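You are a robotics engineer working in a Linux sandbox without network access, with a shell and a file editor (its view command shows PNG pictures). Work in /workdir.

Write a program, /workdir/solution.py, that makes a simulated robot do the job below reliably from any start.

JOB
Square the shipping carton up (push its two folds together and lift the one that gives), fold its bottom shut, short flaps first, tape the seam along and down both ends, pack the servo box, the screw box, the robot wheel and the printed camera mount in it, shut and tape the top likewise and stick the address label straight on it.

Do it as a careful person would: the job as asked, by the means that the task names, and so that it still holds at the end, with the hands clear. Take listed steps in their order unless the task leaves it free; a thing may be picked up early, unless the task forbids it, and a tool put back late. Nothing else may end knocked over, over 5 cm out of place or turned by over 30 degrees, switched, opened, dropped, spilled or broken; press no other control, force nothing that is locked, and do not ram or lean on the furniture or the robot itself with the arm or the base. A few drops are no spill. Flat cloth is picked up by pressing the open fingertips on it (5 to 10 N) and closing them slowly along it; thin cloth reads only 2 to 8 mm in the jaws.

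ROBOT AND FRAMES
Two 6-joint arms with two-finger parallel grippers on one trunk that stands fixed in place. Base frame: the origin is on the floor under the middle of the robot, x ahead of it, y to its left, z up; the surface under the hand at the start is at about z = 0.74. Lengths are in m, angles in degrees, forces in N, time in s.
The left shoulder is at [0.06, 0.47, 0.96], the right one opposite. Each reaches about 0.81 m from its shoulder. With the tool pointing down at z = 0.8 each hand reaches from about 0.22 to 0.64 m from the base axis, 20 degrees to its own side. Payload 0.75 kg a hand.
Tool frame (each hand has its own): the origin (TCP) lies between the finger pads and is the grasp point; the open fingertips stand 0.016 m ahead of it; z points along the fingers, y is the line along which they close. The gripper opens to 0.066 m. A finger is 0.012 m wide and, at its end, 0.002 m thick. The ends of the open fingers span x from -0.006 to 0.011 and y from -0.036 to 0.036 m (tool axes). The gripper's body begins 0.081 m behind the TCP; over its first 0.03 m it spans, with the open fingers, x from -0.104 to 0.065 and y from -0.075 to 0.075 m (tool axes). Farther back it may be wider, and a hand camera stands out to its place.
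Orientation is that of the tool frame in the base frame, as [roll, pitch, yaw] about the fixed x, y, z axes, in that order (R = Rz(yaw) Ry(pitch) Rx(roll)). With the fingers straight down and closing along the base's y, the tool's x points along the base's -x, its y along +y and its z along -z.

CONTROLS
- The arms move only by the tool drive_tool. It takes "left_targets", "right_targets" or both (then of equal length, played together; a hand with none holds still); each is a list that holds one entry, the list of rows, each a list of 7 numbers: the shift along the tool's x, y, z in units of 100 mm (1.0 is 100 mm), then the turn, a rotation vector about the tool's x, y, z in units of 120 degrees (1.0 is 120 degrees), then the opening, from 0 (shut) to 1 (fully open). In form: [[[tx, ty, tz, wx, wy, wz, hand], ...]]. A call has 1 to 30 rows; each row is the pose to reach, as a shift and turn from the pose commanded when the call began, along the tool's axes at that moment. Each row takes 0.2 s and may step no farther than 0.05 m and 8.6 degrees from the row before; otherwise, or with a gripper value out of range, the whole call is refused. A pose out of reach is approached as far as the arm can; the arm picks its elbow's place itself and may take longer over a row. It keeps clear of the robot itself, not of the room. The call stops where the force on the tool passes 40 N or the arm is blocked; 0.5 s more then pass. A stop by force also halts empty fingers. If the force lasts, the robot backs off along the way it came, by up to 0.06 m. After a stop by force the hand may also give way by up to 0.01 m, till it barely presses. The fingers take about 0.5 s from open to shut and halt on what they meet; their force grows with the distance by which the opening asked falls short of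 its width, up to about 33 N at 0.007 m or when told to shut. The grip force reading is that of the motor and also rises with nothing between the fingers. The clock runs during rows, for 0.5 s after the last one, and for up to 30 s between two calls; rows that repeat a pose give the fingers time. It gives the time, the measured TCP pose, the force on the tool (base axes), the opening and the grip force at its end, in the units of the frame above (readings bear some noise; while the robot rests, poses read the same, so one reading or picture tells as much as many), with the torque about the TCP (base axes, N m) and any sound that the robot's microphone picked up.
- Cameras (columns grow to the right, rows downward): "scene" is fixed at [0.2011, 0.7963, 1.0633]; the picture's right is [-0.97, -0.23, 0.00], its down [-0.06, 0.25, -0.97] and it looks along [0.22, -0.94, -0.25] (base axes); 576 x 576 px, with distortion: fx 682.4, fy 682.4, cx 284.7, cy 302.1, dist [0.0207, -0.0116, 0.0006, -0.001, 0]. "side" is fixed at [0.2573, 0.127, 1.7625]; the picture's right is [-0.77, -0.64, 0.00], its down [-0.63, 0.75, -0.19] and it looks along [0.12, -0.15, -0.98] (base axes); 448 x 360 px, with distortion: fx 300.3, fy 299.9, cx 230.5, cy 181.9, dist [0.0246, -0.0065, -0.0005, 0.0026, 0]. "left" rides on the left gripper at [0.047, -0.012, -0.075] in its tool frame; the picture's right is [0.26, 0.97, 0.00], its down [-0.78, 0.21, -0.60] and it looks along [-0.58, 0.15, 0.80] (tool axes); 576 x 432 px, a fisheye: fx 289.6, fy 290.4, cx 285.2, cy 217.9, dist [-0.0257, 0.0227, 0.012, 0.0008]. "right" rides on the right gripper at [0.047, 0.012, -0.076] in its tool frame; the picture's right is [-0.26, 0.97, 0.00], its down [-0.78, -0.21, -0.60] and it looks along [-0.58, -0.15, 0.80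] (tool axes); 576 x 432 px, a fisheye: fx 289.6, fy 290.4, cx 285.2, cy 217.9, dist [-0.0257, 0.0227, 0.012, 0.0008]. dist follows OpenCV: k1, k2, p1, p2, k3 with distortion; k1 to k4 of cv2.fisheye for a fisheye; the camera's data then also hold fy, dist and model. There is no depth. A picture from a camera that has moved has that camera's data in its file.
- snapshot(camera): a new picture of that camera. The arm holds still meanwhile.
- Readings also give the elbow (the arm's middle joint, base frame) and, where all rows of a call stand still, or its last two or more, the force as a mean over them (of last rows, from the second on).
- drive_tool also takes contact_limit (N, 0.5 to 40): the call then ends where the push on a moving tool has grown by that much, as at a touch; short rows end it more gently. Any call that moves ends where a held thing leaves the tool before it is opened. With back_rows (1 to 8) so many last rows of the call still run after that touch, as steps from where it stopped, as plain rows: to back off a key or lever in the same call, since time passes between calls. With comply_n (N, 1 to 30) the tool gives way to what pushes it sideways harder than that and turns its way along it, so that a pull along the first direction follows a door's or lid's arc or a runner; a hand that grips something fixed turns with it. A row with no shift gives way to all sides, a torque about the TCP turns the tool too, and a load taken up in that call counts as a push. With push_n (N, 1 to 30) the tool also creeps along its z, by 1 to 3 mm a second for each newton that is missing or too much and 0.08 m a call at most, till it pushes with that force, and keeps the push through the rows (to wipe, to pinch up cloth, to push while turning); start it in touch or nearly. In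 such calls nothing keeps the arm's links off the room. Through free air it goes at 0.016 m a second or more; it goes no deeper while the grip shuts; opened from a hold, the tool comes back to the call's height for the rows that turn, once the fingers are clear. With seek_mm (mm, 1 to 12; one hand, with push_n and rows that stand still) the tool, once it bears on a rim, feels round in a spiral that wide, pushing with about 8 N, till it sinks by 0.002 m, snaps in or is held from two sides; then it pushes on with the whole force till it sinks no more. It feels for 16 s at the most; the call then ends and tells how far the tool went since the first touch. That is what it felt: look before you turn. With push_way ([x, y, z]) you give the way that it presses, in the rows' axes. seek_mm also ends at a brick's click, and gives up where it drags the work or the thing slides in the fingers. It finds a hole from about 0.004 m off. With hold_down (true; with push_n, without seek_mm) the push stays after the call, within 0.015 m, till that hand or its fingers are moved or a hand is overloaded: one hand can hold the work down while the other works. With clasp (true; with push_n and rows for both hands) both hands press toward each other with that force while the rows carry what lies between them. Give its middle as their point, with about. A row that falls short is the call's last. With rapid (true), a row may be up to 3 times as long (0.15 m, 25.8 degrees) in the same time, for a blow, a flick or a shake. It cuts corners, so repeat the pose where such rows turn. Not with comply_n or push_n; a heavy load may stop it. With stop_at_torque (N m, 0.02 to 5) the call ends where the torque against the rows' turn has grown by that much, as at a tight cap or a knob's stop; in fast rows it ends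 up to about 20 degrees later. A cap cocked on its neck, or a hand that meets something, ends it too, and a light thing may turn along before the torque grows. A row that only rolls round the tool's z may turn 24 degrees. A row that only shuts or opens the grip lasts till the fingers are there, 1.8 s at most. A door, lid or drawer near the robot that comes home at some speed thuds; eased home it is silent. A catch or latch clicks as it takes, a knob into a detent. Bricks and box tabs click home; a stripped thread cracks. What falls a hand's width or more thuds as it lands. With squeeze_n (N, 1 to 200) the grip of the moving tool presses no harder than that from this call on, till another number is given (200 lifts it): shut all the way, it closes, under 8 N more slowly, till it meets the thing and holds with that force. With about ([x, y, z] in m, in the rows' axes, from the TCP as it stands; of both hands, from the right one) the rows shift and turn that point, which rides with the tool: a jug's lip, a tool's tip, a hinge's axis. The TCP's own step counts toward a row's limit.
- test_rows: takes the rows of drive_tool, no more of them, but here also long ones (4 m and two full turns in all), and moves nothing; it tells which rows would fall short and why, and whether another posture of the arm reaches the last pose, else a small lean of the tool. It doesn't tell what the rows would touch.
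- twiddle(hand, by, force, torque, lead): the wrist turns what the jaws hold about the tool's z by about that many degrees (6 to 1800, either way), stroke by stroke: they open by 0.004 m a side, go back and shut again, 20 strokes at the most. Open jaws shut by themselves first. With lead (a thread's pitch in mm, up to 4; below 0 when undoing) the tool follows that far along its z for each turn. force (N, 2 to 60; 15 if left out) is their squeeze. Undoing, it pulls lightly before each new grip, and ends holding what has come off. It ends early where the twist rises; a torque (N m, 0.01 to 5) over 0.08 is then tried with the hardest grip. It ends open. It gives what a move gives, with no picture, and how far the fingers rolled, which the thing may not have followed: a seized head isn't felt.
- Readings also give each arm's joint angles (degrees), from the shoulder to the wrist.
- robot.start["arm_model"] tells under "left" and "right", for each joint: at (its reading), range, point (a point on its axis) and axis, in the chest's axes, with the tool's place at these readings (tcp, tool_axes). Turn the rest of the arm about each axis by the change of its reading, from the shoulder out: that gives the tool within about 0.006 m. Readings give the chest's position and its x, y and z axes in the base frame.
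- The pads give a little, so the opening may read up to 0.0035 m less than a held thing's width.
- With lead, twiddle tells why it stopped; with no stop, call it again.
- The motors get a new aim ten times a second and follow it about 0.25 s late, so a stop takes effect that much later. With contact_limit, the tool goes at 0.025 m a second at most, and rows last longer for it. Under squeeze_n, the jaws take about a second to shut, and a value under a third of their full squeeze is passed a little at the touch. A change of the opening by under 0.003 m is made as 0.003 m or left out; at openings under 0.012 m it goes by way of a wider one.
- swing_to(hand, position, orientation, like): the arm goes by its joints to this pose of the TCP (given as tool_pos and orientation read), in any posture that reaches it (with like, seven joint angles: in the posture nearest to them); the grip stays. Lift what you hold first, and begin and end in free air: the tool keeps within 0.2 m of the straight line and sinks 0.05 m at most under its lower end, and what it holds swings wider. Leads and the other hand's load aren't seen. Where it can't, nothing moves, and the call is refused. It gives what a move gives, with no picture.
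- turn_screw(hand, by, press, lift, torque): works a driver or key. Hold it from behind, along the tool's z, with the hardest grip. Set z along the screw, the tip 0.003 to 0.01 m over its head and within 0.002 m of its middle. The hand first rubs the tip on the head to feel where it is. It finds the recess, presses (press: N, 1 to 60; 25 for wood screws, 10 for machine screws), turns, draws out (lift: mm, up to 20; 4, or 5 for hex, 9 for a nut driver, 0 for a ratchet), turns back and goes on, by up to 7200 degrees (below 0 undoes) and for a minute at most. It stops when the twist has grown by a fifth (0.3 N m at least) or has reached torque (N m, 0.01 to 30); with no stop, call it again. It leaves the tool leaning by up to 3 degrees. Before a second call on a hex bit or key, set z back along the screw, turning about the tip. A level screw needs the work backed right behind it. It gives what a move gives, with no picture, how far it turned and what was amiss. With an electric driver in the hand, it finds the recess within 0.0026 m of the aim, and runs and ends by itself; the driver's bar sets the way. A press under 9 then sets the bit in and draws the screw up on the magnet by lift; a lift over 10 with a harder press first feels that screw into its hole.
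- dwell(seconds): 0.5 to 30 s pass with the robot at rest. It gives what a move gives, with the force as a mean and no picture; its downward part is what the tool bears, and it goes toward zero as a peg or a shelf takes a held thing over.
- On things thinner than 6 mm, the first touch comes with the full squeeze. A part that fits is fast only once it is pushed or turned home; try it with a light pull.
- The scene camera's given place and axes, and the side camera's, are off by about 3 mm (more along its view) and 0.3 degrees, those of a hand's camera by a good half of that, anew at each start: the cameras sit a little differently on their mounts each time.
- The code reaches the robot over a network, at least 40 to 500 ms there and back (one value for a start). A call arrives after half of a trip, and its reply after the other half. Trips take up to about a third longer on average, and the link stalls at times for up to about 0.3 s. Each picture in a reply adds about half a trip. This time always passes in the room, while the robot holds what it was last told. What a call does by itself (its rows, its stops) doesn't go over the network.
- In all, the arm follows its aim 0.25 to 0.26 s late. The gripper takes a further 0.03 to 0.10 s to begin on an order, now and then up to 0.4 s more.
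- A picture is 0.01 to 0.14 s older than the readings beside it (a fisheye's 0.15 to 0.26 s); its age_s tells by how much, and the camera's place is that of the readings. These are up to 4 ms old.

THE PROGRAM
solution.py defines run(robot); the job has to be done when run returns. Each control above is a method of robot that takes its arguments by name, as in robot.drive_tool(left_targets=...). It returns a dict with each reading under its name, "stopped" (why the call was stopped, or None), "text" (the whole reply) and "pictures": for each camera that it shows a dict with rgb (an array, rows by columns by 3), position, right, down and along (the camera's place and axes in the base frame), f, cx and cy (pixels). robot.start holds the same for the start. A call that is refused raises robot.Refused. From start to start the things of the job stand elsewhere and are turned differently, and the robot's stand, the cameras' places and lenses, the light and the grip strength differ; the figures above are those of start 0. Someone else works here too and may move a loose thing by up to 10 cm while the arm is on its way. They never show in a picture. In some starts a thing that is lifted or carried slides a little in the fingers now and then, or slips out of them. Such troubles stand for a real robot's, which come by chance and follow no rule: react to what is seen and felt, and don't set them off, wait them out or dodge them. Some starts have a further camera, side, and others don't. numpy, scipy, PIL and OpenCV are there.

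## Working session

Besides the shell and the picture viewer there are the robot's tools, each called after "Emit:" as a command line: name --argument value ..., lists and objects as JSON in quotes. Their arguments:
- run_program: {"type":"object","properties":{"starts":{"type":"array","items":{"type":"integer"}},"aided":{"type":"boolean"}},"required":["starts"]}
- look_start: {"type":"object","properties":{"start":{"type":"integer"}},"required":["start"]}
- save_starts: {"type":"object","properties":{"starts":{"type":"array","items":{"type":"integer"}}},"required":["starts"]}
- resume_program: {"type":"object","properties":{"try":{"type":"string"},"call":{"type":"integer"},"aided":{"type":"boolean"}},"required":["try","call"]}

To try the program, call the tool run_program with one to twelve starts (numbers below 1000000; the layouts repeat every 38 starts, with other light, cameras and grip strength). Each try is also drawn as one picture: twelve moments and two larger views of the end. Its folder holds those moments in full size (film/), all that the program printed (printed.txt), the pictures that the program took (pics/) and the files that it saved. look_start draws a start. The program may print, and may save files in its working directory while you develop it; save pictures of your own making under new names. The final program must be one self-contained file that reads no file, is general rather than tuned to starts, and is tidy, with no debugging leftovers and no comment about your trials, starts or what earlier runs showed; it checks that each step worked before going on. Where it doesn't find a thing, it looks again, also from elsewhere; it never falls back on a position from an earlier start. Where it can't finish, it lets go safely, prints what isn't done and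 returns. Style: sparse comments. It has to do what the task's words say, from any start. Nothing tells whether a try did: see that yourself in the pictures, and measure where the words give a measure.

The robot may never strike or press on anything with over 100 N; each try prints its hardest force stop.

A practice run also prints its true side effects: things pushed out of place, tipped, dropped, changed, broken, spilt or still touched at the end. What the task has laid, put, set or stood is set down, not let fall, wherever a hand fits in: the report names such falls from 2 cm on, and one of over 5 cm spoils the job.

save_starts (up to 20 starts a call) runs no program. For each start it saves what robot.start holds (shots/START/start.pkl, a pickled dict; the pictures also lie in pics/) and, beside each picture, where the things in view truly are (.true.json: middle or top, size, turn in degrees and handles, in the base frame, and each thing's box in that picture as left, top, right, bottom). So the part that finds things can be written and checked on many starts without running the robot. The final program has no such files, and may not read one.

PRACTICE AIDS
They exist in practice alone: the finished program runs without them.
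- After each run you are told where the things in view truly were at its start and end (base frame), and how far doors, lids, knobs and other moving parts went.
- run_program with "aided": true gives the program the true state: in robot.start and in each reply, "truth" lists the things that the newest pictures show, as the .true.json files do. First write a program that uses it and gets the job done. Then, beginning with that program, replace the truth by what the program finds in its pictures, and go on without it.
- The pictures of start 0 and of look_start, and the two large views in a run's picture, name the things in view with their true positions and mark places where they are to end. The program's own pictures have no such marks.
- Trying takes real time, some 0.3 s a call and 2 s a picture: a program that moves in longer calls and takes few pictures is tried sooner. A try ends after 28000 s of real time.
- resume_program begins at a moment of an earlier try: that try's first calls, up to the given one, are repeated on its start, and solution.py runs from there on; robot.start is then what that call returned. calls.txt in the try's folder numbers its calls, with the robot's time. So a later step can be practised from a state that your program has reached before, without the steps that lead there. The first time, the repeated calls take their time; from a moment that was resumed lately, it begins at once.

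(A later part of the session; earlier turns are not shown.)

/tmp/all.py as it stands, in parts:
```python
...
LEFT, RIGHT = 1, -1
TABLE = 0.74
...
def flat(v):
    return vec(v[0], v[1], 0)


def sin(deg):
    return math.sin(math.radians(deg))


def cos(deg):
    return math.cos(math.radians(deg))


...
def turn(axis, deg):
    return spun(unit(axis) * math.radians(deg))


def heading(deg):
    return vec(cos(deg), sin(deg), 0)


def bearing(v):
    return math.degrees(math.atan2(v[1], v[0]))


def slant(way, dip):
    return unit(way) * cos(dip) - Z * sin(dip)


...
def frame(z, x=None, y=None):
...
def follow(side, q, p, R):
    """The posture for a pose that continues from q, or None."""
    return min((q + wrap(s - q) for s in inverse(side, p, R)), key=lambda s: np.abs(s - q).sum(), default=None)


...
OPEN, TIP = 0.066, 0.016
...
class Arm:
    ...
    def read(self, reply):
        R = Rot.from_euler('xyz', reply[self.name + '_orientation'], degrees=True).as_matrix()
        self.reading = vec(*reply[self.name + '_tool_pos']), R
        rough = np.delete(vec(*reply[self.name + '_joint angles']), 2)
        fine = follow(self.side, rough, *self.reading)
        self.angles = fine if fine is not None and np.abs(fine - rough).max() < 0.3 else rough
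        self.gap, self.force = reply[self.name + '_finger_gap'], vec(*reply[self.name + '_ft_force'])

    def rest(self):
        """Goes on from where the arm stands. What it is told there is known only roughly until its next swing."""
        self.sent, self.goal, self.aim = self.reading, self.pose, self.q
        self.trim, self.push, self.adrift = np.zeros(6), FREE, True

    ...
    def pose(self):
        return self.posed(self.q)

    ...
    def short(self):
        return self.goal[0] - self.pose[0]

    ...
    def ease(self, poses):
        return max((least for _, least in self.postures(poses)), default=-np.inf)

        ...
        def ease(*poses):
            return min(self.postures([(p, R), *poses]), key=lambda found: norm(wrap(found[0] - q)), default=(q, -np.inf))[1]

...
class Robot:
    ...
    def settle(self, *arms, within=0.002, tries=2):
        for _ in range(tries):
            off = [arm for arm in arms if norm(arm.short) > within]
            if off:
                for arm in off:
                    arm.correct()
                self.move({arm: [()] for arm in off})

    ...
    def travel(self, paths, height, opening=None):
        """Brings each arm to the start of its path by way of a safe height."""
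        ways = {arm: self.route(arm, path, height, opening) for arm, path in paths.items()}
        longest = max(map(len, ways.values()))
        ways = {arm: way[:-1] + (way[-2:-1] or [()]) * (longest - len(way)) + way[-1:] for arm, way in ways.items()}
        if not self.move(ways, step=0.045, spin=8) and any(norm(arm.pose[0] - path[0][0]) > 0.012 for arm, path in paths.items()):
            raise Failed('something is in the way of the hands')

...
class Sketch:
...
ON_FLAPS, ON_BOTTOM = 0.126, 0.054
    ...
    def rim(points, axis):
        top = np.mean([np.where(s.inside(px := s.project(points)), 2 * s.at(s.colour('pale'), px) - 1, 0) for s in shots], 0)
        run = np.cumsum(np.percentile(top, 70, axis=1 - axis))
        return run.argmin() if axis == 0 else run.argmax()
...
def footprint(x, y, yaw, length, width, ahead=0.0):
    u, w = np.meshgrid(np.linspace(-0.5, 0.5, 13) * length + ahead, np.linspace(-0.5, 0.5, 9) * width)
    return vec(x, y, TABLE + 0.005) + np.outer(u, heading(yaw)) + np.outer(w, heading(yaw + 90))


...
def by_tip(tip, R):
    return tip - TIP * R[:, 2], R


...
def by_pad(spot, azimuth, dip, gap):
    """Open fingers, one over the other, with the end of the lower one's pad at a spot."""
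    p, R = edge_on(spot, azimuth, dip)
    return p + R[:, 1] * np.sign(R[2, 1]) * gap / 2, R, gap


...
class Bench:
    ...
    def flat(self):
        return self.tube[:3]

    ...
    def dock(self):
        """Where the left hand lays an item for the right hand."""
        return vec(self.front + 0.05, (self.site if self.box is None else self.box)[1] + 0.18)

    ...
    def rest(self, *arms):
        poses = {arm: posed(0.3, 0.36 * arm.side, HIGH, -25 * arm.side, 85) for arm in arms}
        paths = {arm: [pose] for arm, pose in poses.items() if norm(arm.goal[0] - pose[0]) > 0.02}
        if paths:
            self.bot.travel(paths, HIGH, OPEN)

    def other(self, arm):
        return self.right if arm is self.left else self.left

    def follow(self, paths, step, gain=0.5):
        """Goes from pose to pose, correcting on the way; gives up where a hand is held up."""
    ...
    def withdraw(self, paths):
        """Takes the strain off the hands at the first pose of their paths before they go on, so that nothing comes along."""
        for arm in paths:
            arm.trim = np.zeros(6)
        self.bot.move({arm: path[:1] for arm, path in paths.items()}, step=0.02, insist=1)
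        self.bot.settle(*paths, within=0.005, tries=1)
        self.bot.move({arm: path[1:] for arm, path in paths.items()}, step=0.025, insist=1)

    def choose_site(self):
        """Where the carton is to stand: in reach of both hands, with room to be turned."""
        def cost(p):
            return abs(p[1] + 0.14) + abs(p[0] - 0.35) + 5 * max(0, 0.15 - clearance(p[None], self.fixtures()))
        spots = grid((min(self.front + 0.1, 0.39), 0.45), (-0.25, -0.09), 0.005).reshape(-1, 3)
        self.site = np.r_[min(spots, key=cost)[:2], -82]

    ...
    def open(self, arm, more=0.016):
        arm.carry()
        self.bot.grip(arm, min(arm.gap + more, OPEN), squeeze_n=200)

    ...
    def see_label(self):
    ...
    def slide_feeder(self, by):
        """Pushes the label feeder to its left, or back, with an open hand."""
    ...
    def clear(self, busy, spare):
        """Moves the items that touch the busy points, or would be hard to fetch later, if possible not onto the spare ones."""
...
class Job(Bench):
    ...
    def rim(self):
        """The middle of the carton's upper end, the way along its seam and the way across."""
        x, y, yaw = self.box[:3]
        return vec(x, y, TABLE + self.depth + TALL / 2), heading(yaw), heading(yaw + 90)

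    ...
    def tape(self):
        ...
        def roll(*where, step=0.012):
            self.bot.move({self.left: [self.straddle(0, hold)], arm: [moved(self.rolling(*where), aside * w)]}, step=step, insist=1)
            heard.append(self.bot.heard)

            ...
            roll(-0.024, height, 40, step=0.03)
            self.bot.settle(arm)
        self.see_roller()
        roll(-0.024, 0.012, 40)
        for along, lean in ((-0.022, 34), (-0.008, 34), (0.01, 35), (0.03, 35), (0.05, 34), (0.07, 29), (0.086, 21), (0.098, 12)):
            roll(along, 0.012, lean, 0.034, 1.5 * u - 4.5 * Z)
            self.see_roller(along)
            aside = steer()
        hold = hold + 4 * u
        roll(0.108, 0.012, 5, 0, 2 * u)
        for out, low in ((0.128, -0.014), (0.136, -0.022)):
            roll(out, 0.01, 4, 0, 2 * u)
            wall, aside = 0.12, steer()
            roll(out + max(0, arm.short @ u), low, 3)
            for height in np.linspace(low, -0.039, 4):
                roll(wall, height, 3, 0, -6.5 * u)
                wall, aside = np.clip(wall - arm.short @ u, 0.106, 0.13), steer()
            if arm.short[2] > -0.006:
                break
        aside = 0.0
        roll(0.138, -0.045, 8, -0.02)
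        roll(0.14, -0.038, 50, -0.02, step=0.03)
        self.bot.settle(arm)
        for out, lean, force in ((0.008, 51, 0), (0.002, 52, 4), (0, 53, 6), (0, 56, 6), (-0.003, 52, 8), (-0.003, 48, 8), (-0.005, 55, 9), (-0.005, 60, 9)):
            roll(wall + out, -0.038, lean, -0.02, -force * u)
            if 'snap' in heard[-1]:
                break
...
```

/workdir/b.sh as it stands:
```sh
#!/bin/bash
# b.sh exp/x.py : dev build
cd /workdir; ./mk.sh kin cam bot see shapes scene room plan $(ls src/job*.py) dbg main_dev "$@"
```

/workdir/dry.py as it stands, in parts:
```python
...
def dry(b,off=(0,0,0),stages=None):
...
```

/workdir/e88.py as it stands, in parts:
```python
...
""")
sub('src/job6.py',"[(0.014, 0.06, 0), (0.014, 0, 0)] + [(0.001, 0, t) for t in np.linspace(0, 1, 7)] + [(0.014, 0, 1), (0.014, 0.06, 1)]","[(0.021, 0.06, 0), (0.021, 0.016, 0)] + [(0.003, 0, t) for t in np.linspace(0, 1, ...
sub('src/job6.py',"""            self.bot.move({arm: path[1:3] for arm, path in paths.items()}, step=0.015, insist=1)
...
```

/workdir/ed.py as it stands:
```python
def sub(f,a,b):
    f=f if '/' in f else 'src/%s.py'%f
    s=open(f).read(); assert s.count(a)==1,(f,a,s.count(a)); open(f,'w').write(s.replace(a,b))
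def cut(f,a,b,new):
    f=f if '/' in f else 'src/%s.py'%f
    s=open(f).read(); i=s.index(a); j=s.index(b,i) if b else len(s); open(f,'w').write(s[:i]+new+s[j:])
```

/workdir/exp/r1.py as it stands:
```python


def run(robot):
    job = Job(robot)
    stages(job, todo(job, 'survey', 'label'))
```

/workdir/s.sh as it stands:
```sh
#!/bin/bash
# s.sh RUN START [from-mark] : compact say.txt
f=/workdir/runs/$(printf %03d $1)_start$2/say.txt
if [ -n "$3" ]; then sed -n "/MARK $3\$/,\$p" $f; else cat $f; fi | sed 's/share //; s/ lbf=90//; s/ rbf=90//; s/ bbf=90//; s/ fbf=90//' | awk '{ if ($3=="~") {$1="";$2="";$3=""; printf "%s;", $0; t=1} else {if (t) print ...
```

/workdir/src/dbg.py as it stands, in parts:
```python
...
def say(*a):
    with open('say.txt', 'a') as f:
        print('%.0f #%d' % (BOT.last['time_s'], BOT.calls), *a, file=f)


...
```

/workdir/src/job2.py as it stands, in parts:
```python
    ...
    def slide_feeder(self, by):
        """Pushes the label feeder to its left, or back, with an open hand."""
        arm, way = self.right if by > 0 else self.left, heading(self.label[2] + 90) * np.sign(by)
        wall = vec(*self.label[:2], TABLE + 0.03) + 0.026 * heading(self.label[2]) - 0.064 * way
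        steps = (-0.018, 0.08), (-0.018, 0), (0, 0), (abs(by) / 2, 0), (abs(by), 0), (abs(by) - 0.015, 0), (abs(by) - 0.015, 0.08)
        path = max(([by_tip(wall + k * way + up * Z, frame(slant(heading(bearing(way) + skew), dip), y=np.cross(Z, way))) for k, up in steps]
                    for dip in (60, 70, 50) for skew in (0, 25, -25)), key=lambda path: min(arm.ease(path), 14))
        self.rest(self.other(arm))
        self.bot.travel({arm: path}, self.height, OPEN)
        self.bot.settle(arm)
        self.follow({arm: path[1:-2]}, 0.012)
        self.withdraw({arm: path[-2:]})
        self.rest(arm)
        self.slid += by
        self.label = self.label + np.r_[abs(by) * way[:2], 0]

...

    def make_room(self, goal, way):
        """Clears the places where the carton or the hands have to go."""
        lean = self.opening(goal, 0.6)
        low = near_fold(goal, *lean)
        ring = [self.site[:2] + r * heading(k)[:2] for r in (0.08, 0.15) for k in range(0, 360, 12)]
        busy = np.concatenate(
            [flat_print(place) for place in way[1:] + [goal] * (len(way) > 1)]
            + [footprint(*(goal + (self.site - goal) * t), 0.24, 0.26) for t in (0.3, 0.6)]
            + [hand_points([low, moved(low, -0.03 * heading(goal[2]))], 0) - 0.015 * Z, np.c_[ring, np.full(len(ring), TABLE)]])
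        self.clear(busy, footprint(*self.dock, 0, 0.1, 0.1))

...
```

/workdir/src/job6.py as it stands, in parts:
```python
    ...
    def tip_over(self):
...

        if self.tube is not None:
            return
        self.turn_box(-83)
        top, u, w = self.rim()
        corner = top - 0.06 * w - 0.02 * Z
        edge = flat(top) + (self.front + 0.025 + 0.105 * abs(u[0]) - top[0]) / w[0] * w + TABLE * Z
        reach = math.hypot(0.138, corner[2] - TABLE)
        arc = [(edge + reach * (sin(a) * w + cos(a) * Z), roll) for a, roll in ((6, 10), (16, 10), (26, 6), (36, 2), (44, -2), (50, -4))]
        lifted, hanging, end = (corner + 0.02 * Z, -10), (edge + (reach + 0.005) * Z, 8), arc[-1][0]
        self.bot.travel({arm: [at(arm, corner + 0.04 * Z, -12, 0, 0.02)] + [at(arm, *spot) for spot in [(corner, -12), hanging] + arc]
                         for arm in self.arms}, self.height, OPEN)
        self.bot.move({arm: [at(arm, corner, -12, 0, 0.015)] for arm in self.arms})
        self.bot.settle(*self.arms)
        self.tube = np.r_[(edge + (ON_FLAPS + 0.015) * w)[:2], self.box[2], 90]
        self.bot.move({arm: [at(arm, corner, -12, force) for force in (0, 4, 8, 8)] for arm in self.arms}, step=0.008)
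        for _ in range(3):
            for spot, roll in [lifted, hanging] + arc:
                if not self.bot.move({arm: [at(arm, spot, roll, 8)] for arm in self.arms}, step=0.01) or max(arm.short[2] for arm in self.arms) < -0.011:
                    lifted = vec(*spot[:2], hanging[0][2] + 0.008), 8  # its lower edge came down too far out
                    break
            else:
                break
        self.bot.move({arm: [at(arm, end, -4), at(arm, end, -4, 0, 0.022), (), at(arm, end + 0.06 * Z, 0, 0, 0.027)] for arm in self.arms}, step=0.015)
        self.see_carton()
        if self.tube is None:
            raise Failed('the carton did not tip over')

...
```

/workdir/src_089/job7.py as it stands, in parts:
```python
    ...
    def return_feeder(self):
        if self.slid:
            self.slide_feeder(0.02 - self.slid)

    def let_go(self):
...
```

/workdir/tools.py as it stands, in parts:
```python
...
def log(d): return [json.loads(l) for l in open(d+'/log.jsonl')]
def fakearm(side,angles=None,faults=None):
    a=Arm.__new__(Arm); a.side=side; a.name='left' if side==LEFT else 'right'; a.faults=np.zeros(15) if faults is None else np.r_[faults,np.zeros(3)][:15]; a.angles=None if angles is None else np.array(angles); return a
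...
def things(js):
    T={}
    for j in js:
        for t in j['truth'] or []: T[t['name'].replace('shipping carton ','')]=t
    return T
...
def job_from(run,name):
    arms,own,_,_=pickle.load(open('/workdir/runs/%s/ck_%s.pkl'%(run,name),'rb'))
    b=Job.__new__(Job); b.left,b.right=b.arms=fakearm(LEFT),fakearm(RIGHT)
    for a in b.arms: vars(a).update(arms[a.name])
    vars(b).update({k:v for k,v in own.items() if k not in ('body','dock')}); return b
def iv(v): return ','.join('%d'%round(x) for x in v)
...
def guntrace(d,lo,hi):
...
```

```bash
cd /workdir && cat > t44.py <<'E'
from tools import *
import io,contextlib,sys,re
for d in sorted(glob.glob(sys.argv[1])):
    L=[l.split() for l in open(d+'/say.txt')]; J={j['n']:j for j in log(d)}
    ends=[int(w[1][1:]) for w in L if len(w)>2 and w[2]=='tape']
    print(d[5:])
    for e in ends[int(sys.argv[2]):]:
        f=io.StringIO()
        with contextlib.redirect_stdout(f): guntrace(d,e-19,e)
        rows=[r.split() for r in f.getvalue().split('\n') if r]
        W=[r for r in rows if int(r[6])<12 and int(r[4].split(',')[2])<-5]
        print('  g%.0f'%J[e]['right']['grip'],' '.join('%s/%s F%.0f s%s%s |'%(*r[4].split(',')[::2],-J[int(r[0])]['right']['force'][1],r[8].split(',')[0],'*'*('rip' in r[-1])) for r in W[:5]))
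E
python3 t44.py 'runs/088_start144' 0;  python3 t44.py 'runs/088_start1[123][248]' 2
```

```text
088_start144
  g22 129/-21 F-3 s2 | 122/-29 F9 s4 | 121/-44 F6 s3* | 121/-56 F10 s1 | 121/-66 F12 s1 |
  g22 126/-21 F-3 s2 | 122/-38 F10 s4* | 122/-48 F10 s0 | 122/-57 F9 s0 | 122/-65 F6 s0 |
  g22 134/-15 F-4 s-3 | 121/-16 F8 s2 | 121/-29 F3 s1 | 121/-38 F-1 s0 | 121/-50 F1 s0 |
  g22 131/-18 F-3 s-3 | 121/-26 F7 s1 | 121/-42 F0 s2 | 121/-50 F-0 s0 | 122/-60 F-0 s0 |
  g22 133/-16 F-2 s-4 | 122/-24 F8 s0 | 122/-39 F3 s2 | 122/-47 F-0 s0 | 123/-57 F-1 s0 |
  g22 129/-15 F-4 s-4 | 121/-27 F8 s-1 | 121/-36 F-1 s0 | 121/-45 F-1 s0 | 121/-54 F-1 s0 |
  g22 131/-17 F-3 s-3 | 121/-22 F9 s0 | 122/-36 F1 s2 | 122/-49 F-1 s1 | 121/-56 F-1 s0 |
  g22 138/-28 F-3 s-3 | 122/-24 F5 s4 | 121/-36 F5 s2 | 122/-49 F5 s2 | 122/-59 F0 s1* |
  g22 131/-17 F-3 s-3 | 121/-28 F9 s1 | 121/-42 F4 s2 | 122/-51 F-0 s0 | 121/-60 F1 s1 |
  g22 132/-16 F-4 s-4 | 122/-19 F9 s0 | 122/-31 F0 s1 | 122/-40 F-1 s0 | 121/-49 F0 s0 |
  g22 133/-16 F-2 s-3 | 122/-19 F7 s1 | 122/-31 F3 s1 | 121/-41 F-1 s1 | 121/-52 F1 s1 |
  g22 133/-18 F-3 s-3 | 122/-22 F8 s1* | 122/-32 F4 s1 | 122/-44 F1 s1 | 121/-54 F-0 s1 |
  g22 123/-18 F-2 s-4 | 121/-39 F12 s-4* | 121/-48 F-1 s0 | 121/-57 F2 s0* | 121/-66 F-1 s0 |
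  g22 134/-19 F-3 s-3 | 120/-20 F7 s3 | 121/-32 F5 s2 | 119/-44 F2 s1* | 120/-53 F0 s0 |
  g22 133/-16 F-4 s-4 | 121/-18 F8 s1* | 121/-30 F0 s1 | 121/-39 F-1 s0 | 120/-48 F0 s1 |
088_start114
  g30 126/-14 F-3 s1 | 120/-21 F11 s1* | 119/-30 F6 s1 | 120/-41 F2 s0 | 119/-49 F4 s0* |
  g30 122/-13 F-0 s-2* | 122/-35 F17 s-3* | 122/-43 F3 s0* | 122/-51 F3 s0 | 122/-59 F3 s0* |
088_start118
  g25 127/-14 F-3 s3 | 122/-29 F10 s3* | 124/-44 F11 s3* | 124/-52 F13 s0 | 124/-61 F6 s0* |
  g24 124/-12 F-3 s3 | 121/-33 F10 s3* | 121/-43 F11 s0* | 121/-50 F4 s0 | 120/-59 F6 s0* |
088_start122
  g27 132/-16 F-4 s2 | 123/-22 F11 s2* | 124/-35 F4 s2 | 124/-51 F4 s2* | 124/-61 F5 s1* |
  g27 120/-17 F-4 s0 | 118/-34 F10 s1* | 118/-43 F5 s0* | 118/-51 F6 s0 | 119/-60 F4 s0* |
088_start124
  g33 127/-11 F-3 s0 | 124/-17 F12 s-2* | 123/-25 F2 s0* | 123/-34 F2 s0 | 124/-44 F4 s0* |
  g33 125/-12 F-4 s2 | 120/-16 F13 s-2* | 120/-24 F2 s0* | 120/-32 F4 s0 | 120/-40 F5 s0* |
088_start132
  g33 129/-20 F-4 s-2 | 119/-17 F9 s0* | 119/-27 F1 s0 | 119/-36 F3 s0* | 119/-44 F2 s0* |
  g33 135/-18 F-3 s-3 | 125/-18 F11 s-1* | 125/-27 F-0 s0 | 125/-35 F2 s0 | 125/-43 F2 s0* |
088_start138
```

```bash
cd /workdir && python3 - <<'E'
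from ed import *
sub('job5',"""        hold = hold + 4 * u
        roll(0.108, 0.012, 5, 0, 2 * u)
        for out, low in ((0.128, -0.014), (0.136, -0.022)):
            roll(out, 0.01, 4, 0, 2 * u)
""","""        roll(0.108, 0.012, 5, 0, 2 * u)
        for out, low, force in ((0.128, -0.014, 8), (0.136, -0.02, 10), (0.136, -0.02, 12)):
            hold = (force - 3.5) * u - 16 * Z
            roll(out, 0.01, 4, 0, 2 * u)
""")
sub('job5',"roll(wall, height, 3, 0, -6.5 * u)","roll(wall, height, 3, 0, -force * u)")
sub('job5',"            if arm.short[2] > -0.006:\n","            if arm.short[2] > -0.006 and 'rip' in ''.join(heard[-4:]):\n")
from tools import *
j=job_from('088_start138','survey'); print(j.label,j.site,j.flat,j.gun,j.front,{k:iv(v*(1000,1000,1)) for k,v in j.items.items()})
d='runs/088_start138'
for r in log(d)[:60]:
    T=things([r]); f=[t for k,t in T.items() if 'feeder' in k]
    if 14<r['n']<50 and not r['pic']:
        a=fakearm(RIGHT,r['right']['angles'],r['right']['faults'])
        print(r['n'],iv(a.pose[0]*1000),'sh',iv(np.array(r['right']['short'])*1000),'F',iv(r['right']['force']),f and (iv(np.array(f[0]['centre'])*1000),f[0]['yaw']),(r['stopped'] or '')[:40])
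E
ls runs/088_start138/pics | head -5
```

```text
[ 0.4417 -0.0365 12.9292] [  0.35   -0.235 -82.   ] [  0.4233  -0.2254 -91.9607] [  0.4824  -0.655  -13.8797] 0.225 {'servo box': '322,-41,38', 'screw box': '326,64,92', 'robot wheel': '438,116,0', 'camera mount': '361,192,57'}
15 300,-360,1050 sh 0,0,0 F 5,2,2 ('472,-26,777', -76.0) 
16 300,-360,1050 sh 0,0,0 F 5,2,1 ('472,-26,777', -76.0) 
18 299,-361,1050 sh 1,1,0 F 5,2,0 ('472,-26,777', -76.0) 
20 299,-361,1050 sh 1,1,0 F 4,3,0 ('472,-26,777', -76.0) 
21 299,-361,1050 sh 1,1,0 F 5,2,1 ('472,-26,777', -76.0) 
22 299,-361,1050 sh 1,1,0 F 5,2,1 ('472,-26,777', -76.0) 
23 299,-361,1050 sh 1,1,0 F 5,2,1 ('472,-26,777', -76.0) 
24 299,-361,1050 sh 1,1,0 F 4,2,0 ('472,-26,777', -76.0) 
25 299,-361,1050 sh 1,1,0 F 4,2,1 ('472,-26,777', -76.0) 
26 298,-361,1050 sh 2,1,0 F 4,1,2 ('472,-26,777', -76.0) 
27 298,-361,1050 sh 2,1,0 F 3,2,0 ('472,-26,777', -76.0) 
28 298,-361,1050 sh 2,1,0 F 3,1,0 ('472,-26,777', -76.0) 
29 298,-361,1050 sh 2,1,0 F 3,1,1 ('472,-26,777', -76.0) 
30 298,-361,1050 sh 2,1,0 F 3,1,1 ('472,-26,777', -76.0) 
31 298,-361,1050 sh 2,1,0 F 2,1,0 ('472,-26,777', -76.0) 
32 298,-361,1050 sh 2,1,0 F 2,2,0 ('472,-26,777', -76.0) 
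33 298,-361,1050 sh 2,1,0 F 2,1,0 ('472,-26,777', -76.0) 
35 298,-361,1050 sh 2,1,0 F 2,1,0 ('472,-26,777', -76.0) 
36 298,-361,1050 sh 2,1,0 F 1,1,0 ('472,-26,777', -76.0) 
38 298,-361,1050 sh 2,1,0 F 2,2,0 ('472,-26,777', -76.0) 
40 298,-361,1050 sh 2,1,0 F 2,1,0 ('472,-26,777', -76.0) 
41 298,-361,1050 sh 2,1,0 F 2,1,0 ('472,-26,777', -76.0) 
42 298,-361,1050 sh 2,1,0 F 2,0,0 ('472,-26,777', -76.0) 
44 298,-361,1050 sh 2,1,0 F 2,1,0 ('472,-26,777', -76.0) 
45 298,-361,1050 sh 2,1,0 F 1,0,0 ('472,-26,777', -76.0) 
46 298,-361,1050 sh 2,1,0 F 2,0,0 ('472,-26,777', -76.0) 
47 298,-361,1050 sh 2,1,0 F 2,1,0 ('472,-26,777', -76.0) 
48 298,-361,1050 sh 2,1,0 F 2,0,0 ('472,-26,777', -76.0) 
49 298,-361,1050 sh 2,1,0 F 2,1,-1 ('472,-26,777', -76.0) 
000_left.json
000_left.png
000_right.json
000_right.png
000_scene.json
```

View /workdir/runs/088_start138/pics/000_scene.png

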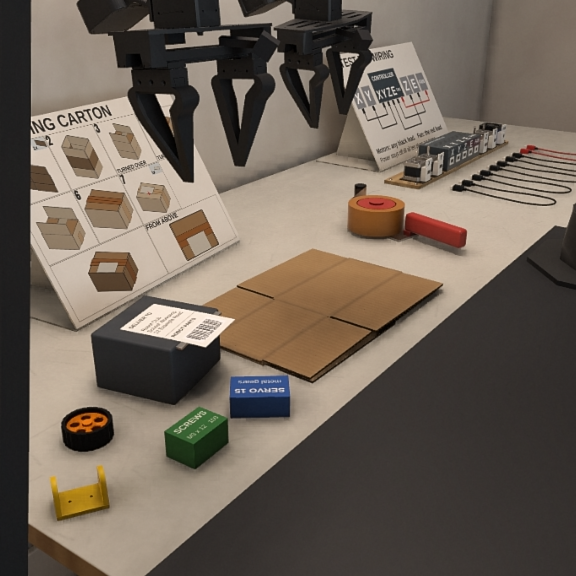

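```bash
cd /workdir && python3 - <<'E'
from tools import *
d='runs/088_start138'
n=0
for r in log(d)[50:140]:
    T=things([r]); f=[t for k,t in T.items() if 'feeder' in k]
    a=fakearm(RIGHT,r['right']['angles'],r['right']['faults'])
    if not r['pic'] and a.pose[0][2]<0.8 and a.pose[0][1]>-0.2 and a.pose[0][0]>0.4 and n<12:
        n+=1; print(r['n'],iv(a.pose[0]*1000),iv(a.pose[1][:,2]*100),'sh',iv(np.array(r['right']['short'])*1000),'F',iv(r['right']['force']),f and (iv(np.array(f[0]['centre'])*1000),f[0]['yaw']),(r['stopped'] or '')[:90])
E
./s.sh 88 138 | grep -v "pick\|shift" | head -30 | cut -c1-120
```

```text
78 483,-121,783 10,49,-87 sh 1,2,1 F 0,0,4 ('472,-26,777', -76.0) 
79 482,-101,786 11,49,-87 sh -2,0,-2 F -7,-6,2 ('472,-26,777', -76.0) 
80 501,-96,780 15,46,-88 sh -31,39,3 F -6,-18,2 ('472,-26,777', -76.0) 
81 504,-88,774 14,46,-88 sh -44,75,9 F 8,6,-4 ('470,-16,777', -77.0) stopped in row 4 (right hand): the arm was blocked (hand on something outside); the comman
82 524,-74,796 20,46,-87 sh -64,61,-12 F -5,-23,3 ('468,-9,777', -77.0) 
83 508,-68,795 17,47,-87 sh -45,40,-11 F 16,-3,-5 ('466,0,777', -76.0) 
84 494,-63,780 14,47,-87 sh -31,36,4 F 6,4,-3 ('464,10,777', -78.0) stopped in row 2 (right hand): the arm was blocked (hand on something outside); the comman
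17 #14 MARK survey
109 #81 STOP stopped in row 4 (right hand): the arm was blocked (hand on something outside); the comman
112 #84 STOP stopped in row 2 (right hand): the arm was blocked (hand on something outside); the comman
153 #113 fit 423,-225,-92 0.88 (431,-222,742 -92) lw=2
166 #118 drag
169 #121 fit 423,-225,-92 0.83 (431,-222,742 -92) lw=2
176 #124 fit 423,-225,-92 0.93 (431,-222,742 -92) lw=2
188 #128 drag
192 #131 fit 397,-223,-92 0.82 (404,-220,742 -92) lw=2
199 #134 fit 397,-223,-92 0.90 (404,-220,742 -92) lw=2
212 #139 drag
216 #142 fit 399,-224,-94 0.94 (406,-220,742 -93) lw=2
222 #145 fit 398,-223,-93 0.91 (406,-220,742 -93) lw=2
237 #150 drag
240 #153 fit 400,-225,-94 0.91 (407,-221,742 -94) lw=2
246 #156 fit 399,-224,-94 0.92 (407,-221,742 -94) lw=2
261 #161 drag
265 #164 fit 400,-225,-94 0.93 (407,-221,742 -94) lw=2
270 #167 fit 400,-224,-94 0.90 (407,-221,742 -94) lw=2
286 #172 drag
290 #175 fit 404,-223,-96 0.90 (411,-220,742 -96) lw=2
295 #178 fit 403,-222,-96 0.90 (411,-220,742 -96) lw=2
310 #183 drag
314 #186 fit 407,-224,-98 0.91 (414,-221,742 -98) lw=2
320 #189 fit 407,-223,-98 0.90 (414,-221,742 -98) lw=2
334 #194 drag
338 #197 fit 407,-224,-98 0.89 (414,-221,742 -98) lw=2
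338 #197 FAILED Failed('the flat carton could not be brought within reach')
338 #197 MARK failed_square
378 #226 fit 407,-225,-98,2 0.89 (414,-221,742 -98) lw=2
```

```bash
cd /workdir && python3 - <<'E'
from ed import *
cut('job2',"        steps = (-0.018, 0.08)","    def make_room",'''        steps = (-0.018, 0.08, 0), (-0.018, 0, 0), (0, 0, 6), (abs(by) / 2, 0, 19), (abs(by), 0, 19), (abs(by) - 0.015, 0, 0), (abs(by) - 0.015, 0.08, 0)
        path = max(([(*by_tip(wall + k * way + up * Z, frame(slant(heading(bearing(way) + skew), dip), y=np.cross(Z, way))), OPEN, force * way)
                     for k, up, force in steps] for dip in (60, 70, 50) for skew in (0, 25, -25)), key=lambda path: min(arm.ease(path), 14))
        self.rest(self.other(arm))
        self.bot.travel({arm: path}, self.height, OPEN)
        self.bot.settle(arm)
        self.follow({arm: path[1:-2]}, 0.012, 0.3)
        self.withdraw({arm: path[-2:]})
        self.rest(arm)

    def clear_site(self):
        """Where the label feeder leaves the carton no room, it is slid aside for the time being."""
        for _ in range(4):
            if self.site[1] > -0.175 + 0.015 * bool(self.slid):
                return
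            by, before = -0.145 - self.site[1], self.label
            self.clear(footprint(*before[:2], before[2] + 90, 0.15 + by, 0.18, by / 2), footprint(self.dock[0], -0.03, 0, 0.2, 0.2))
            self.slide_feeder(by)
            self.see_label()
            self.slid += (self.label - before)[:2] @ heading(before[2] + 90)[:2]
            self.choose_site()

''')
sub('job7',"""        if self.slid:
            self.slide_feeder(0.02 - self.slid)
""","""        if self.slid > 0.03:
            self.slide_feeder(0.02 - self.slid)
            self.slid = 0.0
""")
E
cat t38.py; python3 t38.py 088_start144; python3 t38.py 088_start118
```

```text
from tools import *
def tip(d):
    L=open(d+'/say.txt').read().split('\n')
    k=[i for i,l in enumerate(L) if ' tip_over ' in l or 'failed_tipped' in l]
    n=int(L[k[0]].split()[1][1:]); out=[]
    for j in log(d):
        if n-22<=j['n']<=n and not j['pic']:
            T=things([j]); a=fakearm(RIGHT,j['right']['angles'],j['right']['faults']); l=fakearm(LEFT,j['left']['angles'],j['left']['faults'])
            f,b=T.get('shipping carton'),T.get('back wall')
            if f and b and a.pose[0][2]<1.0 and j['right']['gap']>0.06:
                f,b=np.array(f['centre']),np.array(b['centre']); 
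                if b[0]>f[0]: f,b=b,f
                w=unit(f-b); th=math.degrees(math.asin(-w[2])); u=unit(np.cross(w,Z)); up=np.cross(u,w); c=(f+b)/2
                g=[(lambda p,R:p+TIP*R[:,2]-R[:,1]*np.sign(R[2,1])*0.033)(*x.pose) for x in (l,a)]
                if th>1 and th<62: out.append('%d[%s|%s]e%d'%(th,iv((g[0]-c)@np.c_[u,w,up]*1000),iv((g[1]-c)@np.c_[u,w,up]*1000),((c+0.078*w-0.126*up)[2]-0.74)*1000))
    print(d[5:],*out[:5])
for s in sys.argv[1:]: tip('runs/'+s)
088_start144 2[-109,-56,29|110,-56,32]e12 21[-108,-58,32|111,-57,32]e15 24[-108,-58,32|111,-56,32]e8 24[-108,-58,33|111,-56,32]e0 21[-109,-58,32|110,-56,33]e-5
088_start118 7[-114,-61,31|104,-58,30]e1 23[-113,-61,31|104,-58,32]e13 25[-113,-61,31|104,-57,32]e5 26[-113,-61,32|104,-57,30]e-1 31[-113,-59,30|104,-52,26]e-6
```

```bash
cd /workdir && cat > t45.py <<'E'
from dry import *
for run in ('088_start140','088_start144','088_start122','088_start132'):
    b=job_from(run,'survey'); b.depth=ON_FLAPS; b.box=np.r_[b.site[:2],-83,90,90,90,90,90]
    top,u,w=b.rim()
    def at(arm, spot, roll, force=0.0, out=0.0, dip=55):
            way = u * arm.side
            spot = spot - (0.108 + out) * way
            p, R, gap = by_pad(spot, bearing(way), dip, OPEN)
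            return spot + turn(u, -roll) @ (p - spot), turn(u, -roll) @ R, gap, force * way
    corner = top - 0.06 * w - 0.02 * Z
    edge = flat(top) + (b.front + 0.025 + 0.105 * abs(u[0]) - top[0]) / w[0] * w + TABLE * Z
    reach = math.hypot(0.138, corner[2] - TABLE)
    print(run,b.site,iv(corner*1000),iv(edge*1000),reach)
    for nm,spot in (('corner',corner),('hang',edge+(reach+0.005)*Z),('a16',edge+reach*(sin(16)*w+cos(16)*Z)),('a36',edge+reach*(sin(36)*w+cos(36)*Z)),('a50',edge+reach*(sin(50)*w+cos(50)*Z))):
        print(' ',nm,*['%d:%.0f/%.0f'%(r,*(max(a.ease([at(a,spot,r)]),-9) for a in b.arms)) for r in (-24,-18,-12,-4,4,12,18,24)])
E
./b.sh exp/stand_in.py exp/r1.py; python3 t45.py
```

```text
088_start140 [  0.39  -0.14 -82.  ] 330,-147,896 363,-143,740 0.20865342077234197
  corner -24:20/24 -18:22/28 -12:26/32 -4:31/38 4:37/43 12:37/49 18:35/53 24:32/48
  hang -24:29/35 -18:32/40 -12:37/44 -4:42/50 4:40/56 12:36/49 18:34/44 24:31/38
  a16 -24:28/35 -18:33/42 -12:39/49 -4:36/58 4:32/55 12:28/46 18:24/40 24:19/34
  a36 -24:28/36 -18:32/42 -12:29/49 -4:25/46 4:20/41 12:9/36 18:-9/31 24:-9/26
  a50 -24:27/35 -18:25/42 -12:22/42 -4:17/37 4:7/32 12:-9/25 18:-9/20 24:-9/13
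088_start144 [  0.35  -0.14 -82.  ] 290,-147,896 268,-150,740 0.20865342077234197
  corner -24:21/18 -18:22/22 -12:24/26 -4:28/31 4:33/37 12:39/42 18:39/46 24:37/49
  hang -24:30/22 -18:31/26 -12:33/29 -4:36/34 4:40/39 12:45/43 18:44/46 24:42/45
  a16 -24:27/29 -18:29/33 -12:32/37 -4:37/43 4:43/48 12:41/53 18:39/48 24:36/43
  a36 -24:22/29 -18:26/36 -12:30/42 -4:37/51 4:35/57 12:32/52 18:29/47 24:26/41
  a50 -24:18/28 -18:23/34 -12:28/41 -4:32/49 4:29/48 12:25/43 18:21/40 24:17/36
088_start122 [  0.375  -0.14  -82.   ] 315,-147,896 313,-148,740 0.20865342077234197
  corner -24:21/22 -18:22/26 -12:25/30 -4:30/36 4:36/41 12:38/46 18:36/50 24:34/50
  hang -24:29/28 -18:31/32 -12:34/36 -4:39/41 4:44/46 12:41/52 18:39/47 24:37/42
  a16 -24:27/32 -18:31/39 -12:35/45 -4:41/51 4:38/57 12:35/51 18:32/45 24:29/39
  a36 -24:24/32 -18:30/39 -12:35/45 -4:32/54 4:28/50 12:24/45 18:20/41 24:15/36
  a50 -24:22/31 -18:28/37 -12:29/44 -4:25/46 4:21/41 12:15/36 18:8/32 24:-9/27
088_start132 [  0.35  -0.16 -82.  ] 290,-167,896 263,-171,740 0.20865342077234197
  corner -24:23/16 -18:24/20 -12:26/24 -4:30/30 4:35/35 12:37/40 18:35/44 24:33/47
  hang -24:33/19 -18:33/23 -12:34/27 -4:37/31 4:41/36 12:43/40 18:41/44 24:39/44
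  a16 -24:29/26 -18:31/30 -12:34/34 -4:38/40 4:40/45 12:37/50 18:35/47 24:33/42
  a36 -24:24/31 -18:28/37 -12:32/43 -4:35/50 4:32/56 12:29/53 18:25/47 24:22/41
  a50 -24:20/29 -18:25/35 -12:30/41 -4:29/50 4:26/50 12:21/45 18:18/42 24:13/38
```

```bash
cd /workdir && python3 - <<'E'
from ed import *
sub('job6',"((6, 10), (16, 10), (26, 6), (36, 2), (44, -2), (50, -4))","((6, 17), (16, 15), (26, 9), (36, 3), (44, -2), (50, -4))")
sub('job6',"(corner + 0.02 * Z, -10), (edge + (reach + 0.005) * Z, 8), arc[-1][0]","(corner + 0.045 * Z, -17), (edge + (reach + 0.008) * Z, 16), arc[-1][0]")
s=open('src/job6.py').read().replace("Z, -12, 0, 0.02)","Z, -20, 0, 0.02)").replace("(corner, -12)","(corner, -20)").replace("corner, -12,","corner, -20,").replace("hanging[0][2] + 0.008), 8 ","hanging[0][2] + 0.008), 16 ")
open('src/job6.py','w').write(s)
E
sed -n '/def tip_over/,/def stowing/p' src/job6.py | grep -n "20\|16"; ./b.sh exp/stand_in.py exp/r1.py; cat > t40.py <<'E'
from dry import *
import sys
for run in ('088_start140','088_start132','088_start122'):
    for off in ((0,0,0),(0.02,-0.015,0),(-0.015,0.015,0)):
        b=job_from(run,'survey')
        for a in b.arms: a.adrift=False
        print(run,off,dry(b,off,('tip',)),flush=True)
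E
python3 t40.py; python3 - <<'E'
print([(s,s%38) for s in (176,178,182,180,173,160,200,210,220,230)])
E
```

```text
16:        arc = [(edge + reach * (sin(a) * w + cos(a) * Z), roll) for a, roll in ((6, 17), (16, 15), (26, 9), (36, 3), (44, -2), (50, -4))]
17:        lifted, hanging, end = (corner + 0.045 * Z, -17), (edge + (reach + 0.008) * Z, 16), arc[-1][0]
18:        self.bot.travel({arm: [at(arm, corner + 0.04 * Z, -20, 0, 0.02)] + [at(arm, *spot) for spot in [(corner, -20), hanging] + arc]
20:        self.bot.move({arm: [at(arm, corner, -20, 0, 0.015)] for arm in self.arms})
23:        self.bot.move({arm: [at(arm, corner, -20, force) for force in (0, 4, 8, 8)] for arm in self.arms}, step=0.008)
27:                    lifted = vec(*spot[:2], hanging[0][2] + 0.008), 16  # its lower edge came down too far out
088_start140 (0, 0, 0) tip:10/25
088_start140 (0.02, -0.015, 0) tip:10/11
088_start140 (-0.015, 0.015, 0) tip:16/24
088_start132 (0, 0, 0) tip:17/18
088_start132 (0.02, -0.015, 0) tip:17/18
088_start132 (-0.015, 0.015, 0) tip:17/16
088_start122 (0, 0, 0) tip:18/23
088_start122 (0.02, -0.015, 0) tip:18/14
088_start122 (-0.015, 0.015, 0) tip:18/22
[(176, 24), (178, 26), (182, 30), (180, 28), (173, 21), (160, 8), (200, 10), (210, 20), (220, 30), (230, 2)]
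```

```bash
cd /workdir
python3 - <<'E'
import glob,os
res={}
for f in sorted(glob.glob('/workdir/runs/08[2-8]_*/say.txt')):
    d=f.split('/')[-2]; s=int(d.split('start')[1]); t=open(f).read()
    if 'RESUME' in t: continue
    res.setdefault(s%38,[]).append(d[1:3]+('+' if 'MARK label' in t else '-'))
print(' '.join('%d:%s'%(k,''.join(res.get(k,[]))) for k in range(38)))
E
cat sm.py | head -30
```

```text
0:87+88+ 1:87+ 2:87+ 3:87+ 4:87+88+ 5:87+ 6: 7: 8:84-87-88+ 9: 10:84-87+88+ 11: 12: 13: 14: 15:82+ 16:84+ 17: 18:84+88+ 19: 20: 21:88+ 22:84+ 23:82-84+ 24:87-88- 25:82+ 26:82-84-85-87-88- 27:82+ 28:82-84+88+ 29:82-84+ 30:87+88+ 31:82+ 32:82+ 33:82-84+87+ 34:82-84+ 35:82+ 36:84+ 37:
import sys,re,glob,collections
from tools import runs
for d in runs(int(sys.argv[1])):
    out=[]; c=collections.Counter()
    for l in open(d+'/say.txt'):
        w=l.split()
        if len(w)<3: continue
        if w[2]=='MARK':
            out.append(w[3]+'@'+w[0]+''.join(' %s%d'%(k,v) for k,v in c.items() if v>{'tape':2,'crease':2,'fold_long':1,'fold_short':1,'lower':4,'bend':1,'STOP':1,'pick':99}.get(k,0))); c.clear()
        elif w[2] in ('tape','crease','fold_long','fold_short','STOP','SHORT','lower','bend','NO','drag','nudge','search'): c[w[2]]+=1
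        elif w[2]=='FAILED': out.append(str(dict(c))+' '+' '.join(w)[:260]); c.clear()
        elif w[2]=='smooth_label': out.append(' '.join(w[5:8]))
    print(d.split('start')[-1]+':',', '.join(o for o in out if ' ' in o or o.startswith('label')))
```

Emit:
run_program --starts '[176,178,158,159,161,163,164,165,166,169,171,172]' --aided true

```text
start 176: the program ran to its end; ended at 2032 s after 1326 calls; force stops 0; side effects: none; picture: runs/090_start176/film.png
truly, at the start (base frame, m): shipping carton middle [0.431, -0.222, 0.742], turned -92.0 degrees; servo box middle [0.328, -0.037, 0.754], turned 38.0 degrees; shipping carton inside top [0.386, -0.22, 0.818], turned -92.0 degrees; screw box middle [0.332, 0.066, 0.756], turned -88.0 degrees; robot wheel middle [0.443, 0.118, 0.751], turned 111.0 degrees; printed camera mount middle [0.366, 0.194, 0.757], turned -122.0 degrees; address label middle [0.446, -0.032, 0.815], turned -76.0 degrees; shipping carton left wall middle [0.432, -0.192, 0.748], turned to 2.0 degrees (shut 90.0, open 0.0); shipping carton back wall middle [0.426, -0.371, 0.751], turned to 178.0 degrees (shut 90.0, open 0.0); shipping carton left bottom flap middle [0.347, -0.189, 0.748], turned to 0.0 degrees (shut 90.0, open 0.0); shipping carton front bottom flap middle [0.342, -0.219, 0.742], turned to 0.0 degrees (shut 90.0, open 0.0); label feeder middle [0.472, -0.026, 0.777], turned -76.0 degrees; shipping carton back bottom flap middle [0.337, -0.369, 0.751], turned to 0.0 degrees (shut 90.0, open 0.0); shipping carton left top flap middle [0.516, -0.194, 0.748], turned to 0.0 degrees (shut 90.0, open 0.0); shipping carton front top flap middle [0.519, -0.224, 0.742], turned to 0.0 degrees (shut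 90.0, open 0.0); shipping carton back top flap middle [0.515, -0.374, 0.751], turned to 0.0 degrees (shut 90.0, open 0.0)
truly, at the end (base frame, m): shipping carton middle [0.422, -0.183, 0.792], turned -98.0 degrees; servo box middle [0.308, -0.183, 0.76], turned 84.0 degrees; shipping carton inside top [0.346, -0.172, 0.748], turned -98.0 degrees; screw box middle [0.384, -0.187, 0.761], turned -94.0 degrees; address label middle [0.313, -0.169, 0.846], turned 172.0 degrees; shipping carton right top flap middle [0.334, -0.243, 0.838], turned to 91.3 degrees (shut 90.0, open 0.0); shipping carton right wall middle [0.33, -0.281, 0.792], turned to 87.5 degrees (shut 90.0, open 0.0); shipping carton back top flap middle [0.307, -0.172, 0.843], turned to 90.2 degrees (shut 90.0, open 0.0); shipping carton front top flap middle [0.384, -0.177, 0.843], turned to 90.3 degrees (shut 90.0, open 0.0); shipping carton back wall middle [0.269, -0.167, 0.792], turned to 92.5 degrees (shut 90.0, open 0.0); shipping carton left top flap middle [0.357, -0.107, 0.839], turned to 90.0 degrees (shut 90.0, open 0.0); shipping carton back bottom flap middle [0.307, -0.172, 0.742], turned to 90.0 degrees (shut 90.0, open 0.0); shipping carton front bottom flap middle [0.384, -0.177, 0.742], turned to 90.0 degrees (shut 90.0, open 0.0); shipping carton left wall middle [0.361, -0.069, 0.792], turned to 87.5 degrees (shut 90.0, open 0.0); shipping carton left bottom flap middle [0.357, -0.107, 0.745], turned to 89.7 degrees (shut 90.0, open 0.0); carton of orange filament middle [0.66, 0.474, 0.845], turned -85.0 degrees
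truly, parts that move: shipping carton left wall turns from 90 (shut) to 0 (open) degrees: 2 at the start, 2 to 135 on the way, 87.5 at the end; shipping carton back wall turns from 90 (shut) to 0 (open) degrees: 178 at the start, 45 to 178 on the way, 92.5 at the end; shipping carton left bottom flap turns from 90 (shut) to 0 (open) degrees: 0 at the start, 0 to 153.1 on the way, 89.7 at the end; shipping carton front bottom flap turns from 90 (shut) to 0 (open) degrees: 0 at the start, 0 to 90.3 on the way, 90 at the end; shipping carton back bottom flap turns from 90 (shut) to 0 (open) degrees: 0 at the start, -10.1 to 90.3 on the way, 90 at the end; shipping carton left top flap turns from 90 (shut) to 0 (open) degrees: 0 at the start, 0 to 151.3 on the way, 90 at the end; shipping carton front top flap turns from 90 (shut) to 0 (open) degrees: 0 at the start, -69.2 to 90.3 on the way, 90.3 at the end; shipping carton back top flap turns from 90 (shut) to 0 (open) degrees: 0 at the start, -52.7 to 90.4 on the way, 90.2 at the end

start 178: the program ran to its end; ended at 2241 s after 1412 calls; force stops 0; side effects: none; picture: runs/090_start178/film.png
truly, at the start (base frame, m): shipping carton middle [0.515, -0.125, 0.742], turned -90.0 degrees; servo box middle [0.53, 0.048, 0.754], turned -53.0 degrees; shipping carton inside top [0.47, -0.125, 0.818], turned -90.0 degrees; screw box middle [0.545, 0.247, 0.756], turned -133.0 degrees; robot wheel middle [0.414, 0.253, 0.751], turned 141.0 degrees; printed camera mount middle [0.452, 0.038, 0.757], turned 105.0 degrees; address label middle [0.64, 0.1, 0.815], turned -90.0 degrees; shipping carton left bottom flap middle [0.43, -0.095, 0.748], turned to 0.0 degrees (shut 90.0, open 0.0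); shipping carton front bottom flap middle [0.426, -0.125, 0.742], turned to 0.0 degrees (shut 90.0, open 0.0); shipping carton back bottom flap middle [0.426, -0.275, 0.751], turned to 0.0 degrees (shut 90.0, open 0.0); label feeder middle [0.666, 0.1, 0.777], turned -90.0 degrees; shipping carton right bottom flap middle [0.43, -0.305, 0.744], turned to -0.0 degrees (shut 90.0, open 0.0); shipping carton left wall middle [0.515, -0.095, 0.748], turned to 2.0 degrees (shut 90.0, open 0.0); shipping carton back wall middle [0.515, -0.275, 0.751], turned to 178.0 degrees (shut 90.0, open 0.0); shipping carton right wall middle [0.515, -0.305, 0.744], turned to 2.0 degrees (shut 90.0, open 0.0); shipping carton left top flap middle [0.6, -0.095, 0.748], turned to 0.0 degrees (shut 90.0, open 0.0)
truly, at the end (base frame, m): shipping carton middle [0.467, -0.147, 0.792], turned -99.0 degrees; servo box middle [0.352, -0.153, 0.76], turned 86.0 degrees; shipping carton inside top [0.392, -0.136, 0.748], turned -99.0 degrees; screw box middle [0.425, -0.158, 0.762], turned -98.0 degrees; robot wheel middle [0.432, -0.097, 0.758], turned -90.0 degrees; printed camera mount middle [0.359, -0.089, 0.765], turned 173.0 degrees; address label middle [0.359, -0.136, 0.845], turned 171.0 degrees; shipping carton right top flap middle [0.38, -0.206, 0.836], turned to 94.8 degrees (shut 90.0, open 0.0); shipping carton right wall middle [0.375, -0.243, 0.792], turned to 88.4 degrees (shut 90.0, open 0.0); shipping carton back top flap middle [0.353, -0.134, 0.843], turned to 90.5 degrees (shut 90.0, open 0.0); shipping carton front top flap middle [0.43, -0.141, 0.843], turned to 90.4 degrees (shut 90.0, open 0.0); shipping carton back wall middle [0.315, -0.128, 0.792], turned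 to 91.6 degrees (shut 90.0, open 0.0); shipping carton left top flap middle [0.402, -0.07, 0.837], turned to 93.1 degrees (shut 90.0, open 0.0); shipping carton back bottom flap middle [0.353, -0.134, 0.742], turned to 90.0 degrees (shut 90.0, open 0.0); shipping carton front bottom flap middle [0.43, -0.141, 0.742], turned to 90.0 degrees (shut 90.0, open 0.0); red tape gun middle [0.55, -0.507, 0.769], turned 12.0 degrees
truly, parts that move: shipping carton left bottom flap turns from 90 (shut) to 0 (open) degrees: 0 at the start, 0 to 155 on the way, 89.7 at the end; shipping carton front bottom flap turns from 90 (shut) to 0 (open) degrees: 0 at the start, 0 to 90.3 on the way, 90 at the end; shipping carton back bottom flap turns from 90 (shut) to 0 (open) degrees: 0 at the start, -7.8 to 90.5 on the way, 90 at the end; shipping carton right bottom flap turns from 90 (shut) to 0 (open) degrees: -0 at the start, -0 to 161.7 on the way, 89.7 at the end; shipping carton left wall turns from 90 (shut) to 0 (open) degrees: 2 at the start, 2 to 135 on the way, 88.4 at the end; shipping carton back wall turns from 90 (shut) to 0 (open) degrees: 178 at the start, 45 to 178 on the way, 91.6 at the end; shipping carton right wall turns from 90 (shut) to 0 (open) degrees: 2 at the start, 2 to 135 on the way, 88.4 at the end; shipping carton left top flap turns from 90 (shut) to 0 (open) degrees: 0 at the start, -1.4 to 162.7 on the way, 93.1 at the end

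start 158: the program ran to its end; ended at 1768 s after 1060 calls; force stops 0; side effects: none; picture: runs/090_start158/film.png
truly, at the start (base frame, m): shipping carton middle [0.455, -0.089, 0.742], turned -97.0 degrees; servo box middle [0.33, 0.134, 0.754], turned 110.0 degrees; shipping carton inside top [0.411, -0.083, 0.818], turned -97.0 degrees; screw box middle [0.418, 0.093, 0.756], turned -174.0 degrees; robot wheel middle [0.502, 0.194, 0.751], turned 94.0 degrees; printed camera mount middle [0.439, 0.312, 0.757], turned 21.0 degrees; address label middle [0.617, 0.147, 0.815], turned -77.0 degrees; shipping carton left bottom flap middle [0.374, -0.049, 0.748], turned to 0.0 degrees (shut 90.0, open 0.0); shipping carton front bottom flap middle [0.367, -0.078, 0.742], turned to 0.0 degrees (shut 90.0, open 0.0); shipping carton back bottom flap middle [0.349, -0.227, 0.751], turned to 0.0 degrees (shut 90.0, open 0.0); label feeder middle [0.642, 0.153, 0.777], turned -77.0 degrees; shipping carton right bottom flap middle [0.35, -0.257, 0.744], turned to -0.0 degrees (shut 90.0, open 0.0); shipping carton left wall middle [0.459, -0.059, 0.748], turned to 2.0 degrees (shut 90.0, open 0.0); shipping carton back wall middle [0.438, -0.237, 0.751], turned to 178.0 degrees (shut 90.0, open 0.0); shipping carton left top flap middle [0.543, -0.069, 0.748], turned to 0.0 degrees (shut 90.0, open 0.0); shipping carton front top flap middle [0.543, -0.099, 0.742], turned to 0.0 degrees (shut 90.0, open 0.0)
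truly, at the end (base frame, m): shipping carton middle [0.456, -0.14, 0.792], turned -104.0 degrees; servo box middle [0.337, -0.152, 0.761], turned 76.0 degrees; shipping carton inside top [0.382, -0.122, 0.748], turned -104.0 degrees; screw box middle [0.417, -0.146, 0.762], turned -101.0 degrees; robot wheel middle [0.424, -0.088, 0.758], turned 120.0 degrees; printed camera mount middle [0.348, -0.101, 0.763], turned -12.0 degrees; address label middle [0.351, -0.115, 0.846], turned 166.0 degrees; shipping carton right top flap middle [0.364, -0.19, 0.839], turned to 90.0 degrees (shut 90.0, open 0.0); shipping carton right wall middle [0.355, -0.227, 0.792], turned to 88.3 degrees (shut 90.0, open 0.0); shipping carton back top flap middle [0.343, -0.116, 0.843], turned to 90.2 degrees (shut 90.0, open 0.0); shipping carton front top flap middle [0.419, -0.131, 0.843], turned to 90.3 degrees (shut 90.0, open 0.0); shipping carton back wall middle [0.306, -0.107, 0.792], turned to 91.7 degrees (shut 90.0, open 0.0); shipping carton left top flap middle [0.399, -0.057, 0.839], turned to 90.0 degrees (shut 90.0, open 0.0); red tape gun middle [0.5, -0.513, 0.769], turned -6.0 degrees; shipping carton back bottom flap middle [0.343, -0.116, 0.742], turned to 90.0 degrees (shut 90.0, open 0.0); shipping carton front bottom flap middle [0.419, -0.131, 0.742], turned to 90.0 degrees (shut 90.0, open 0.0)
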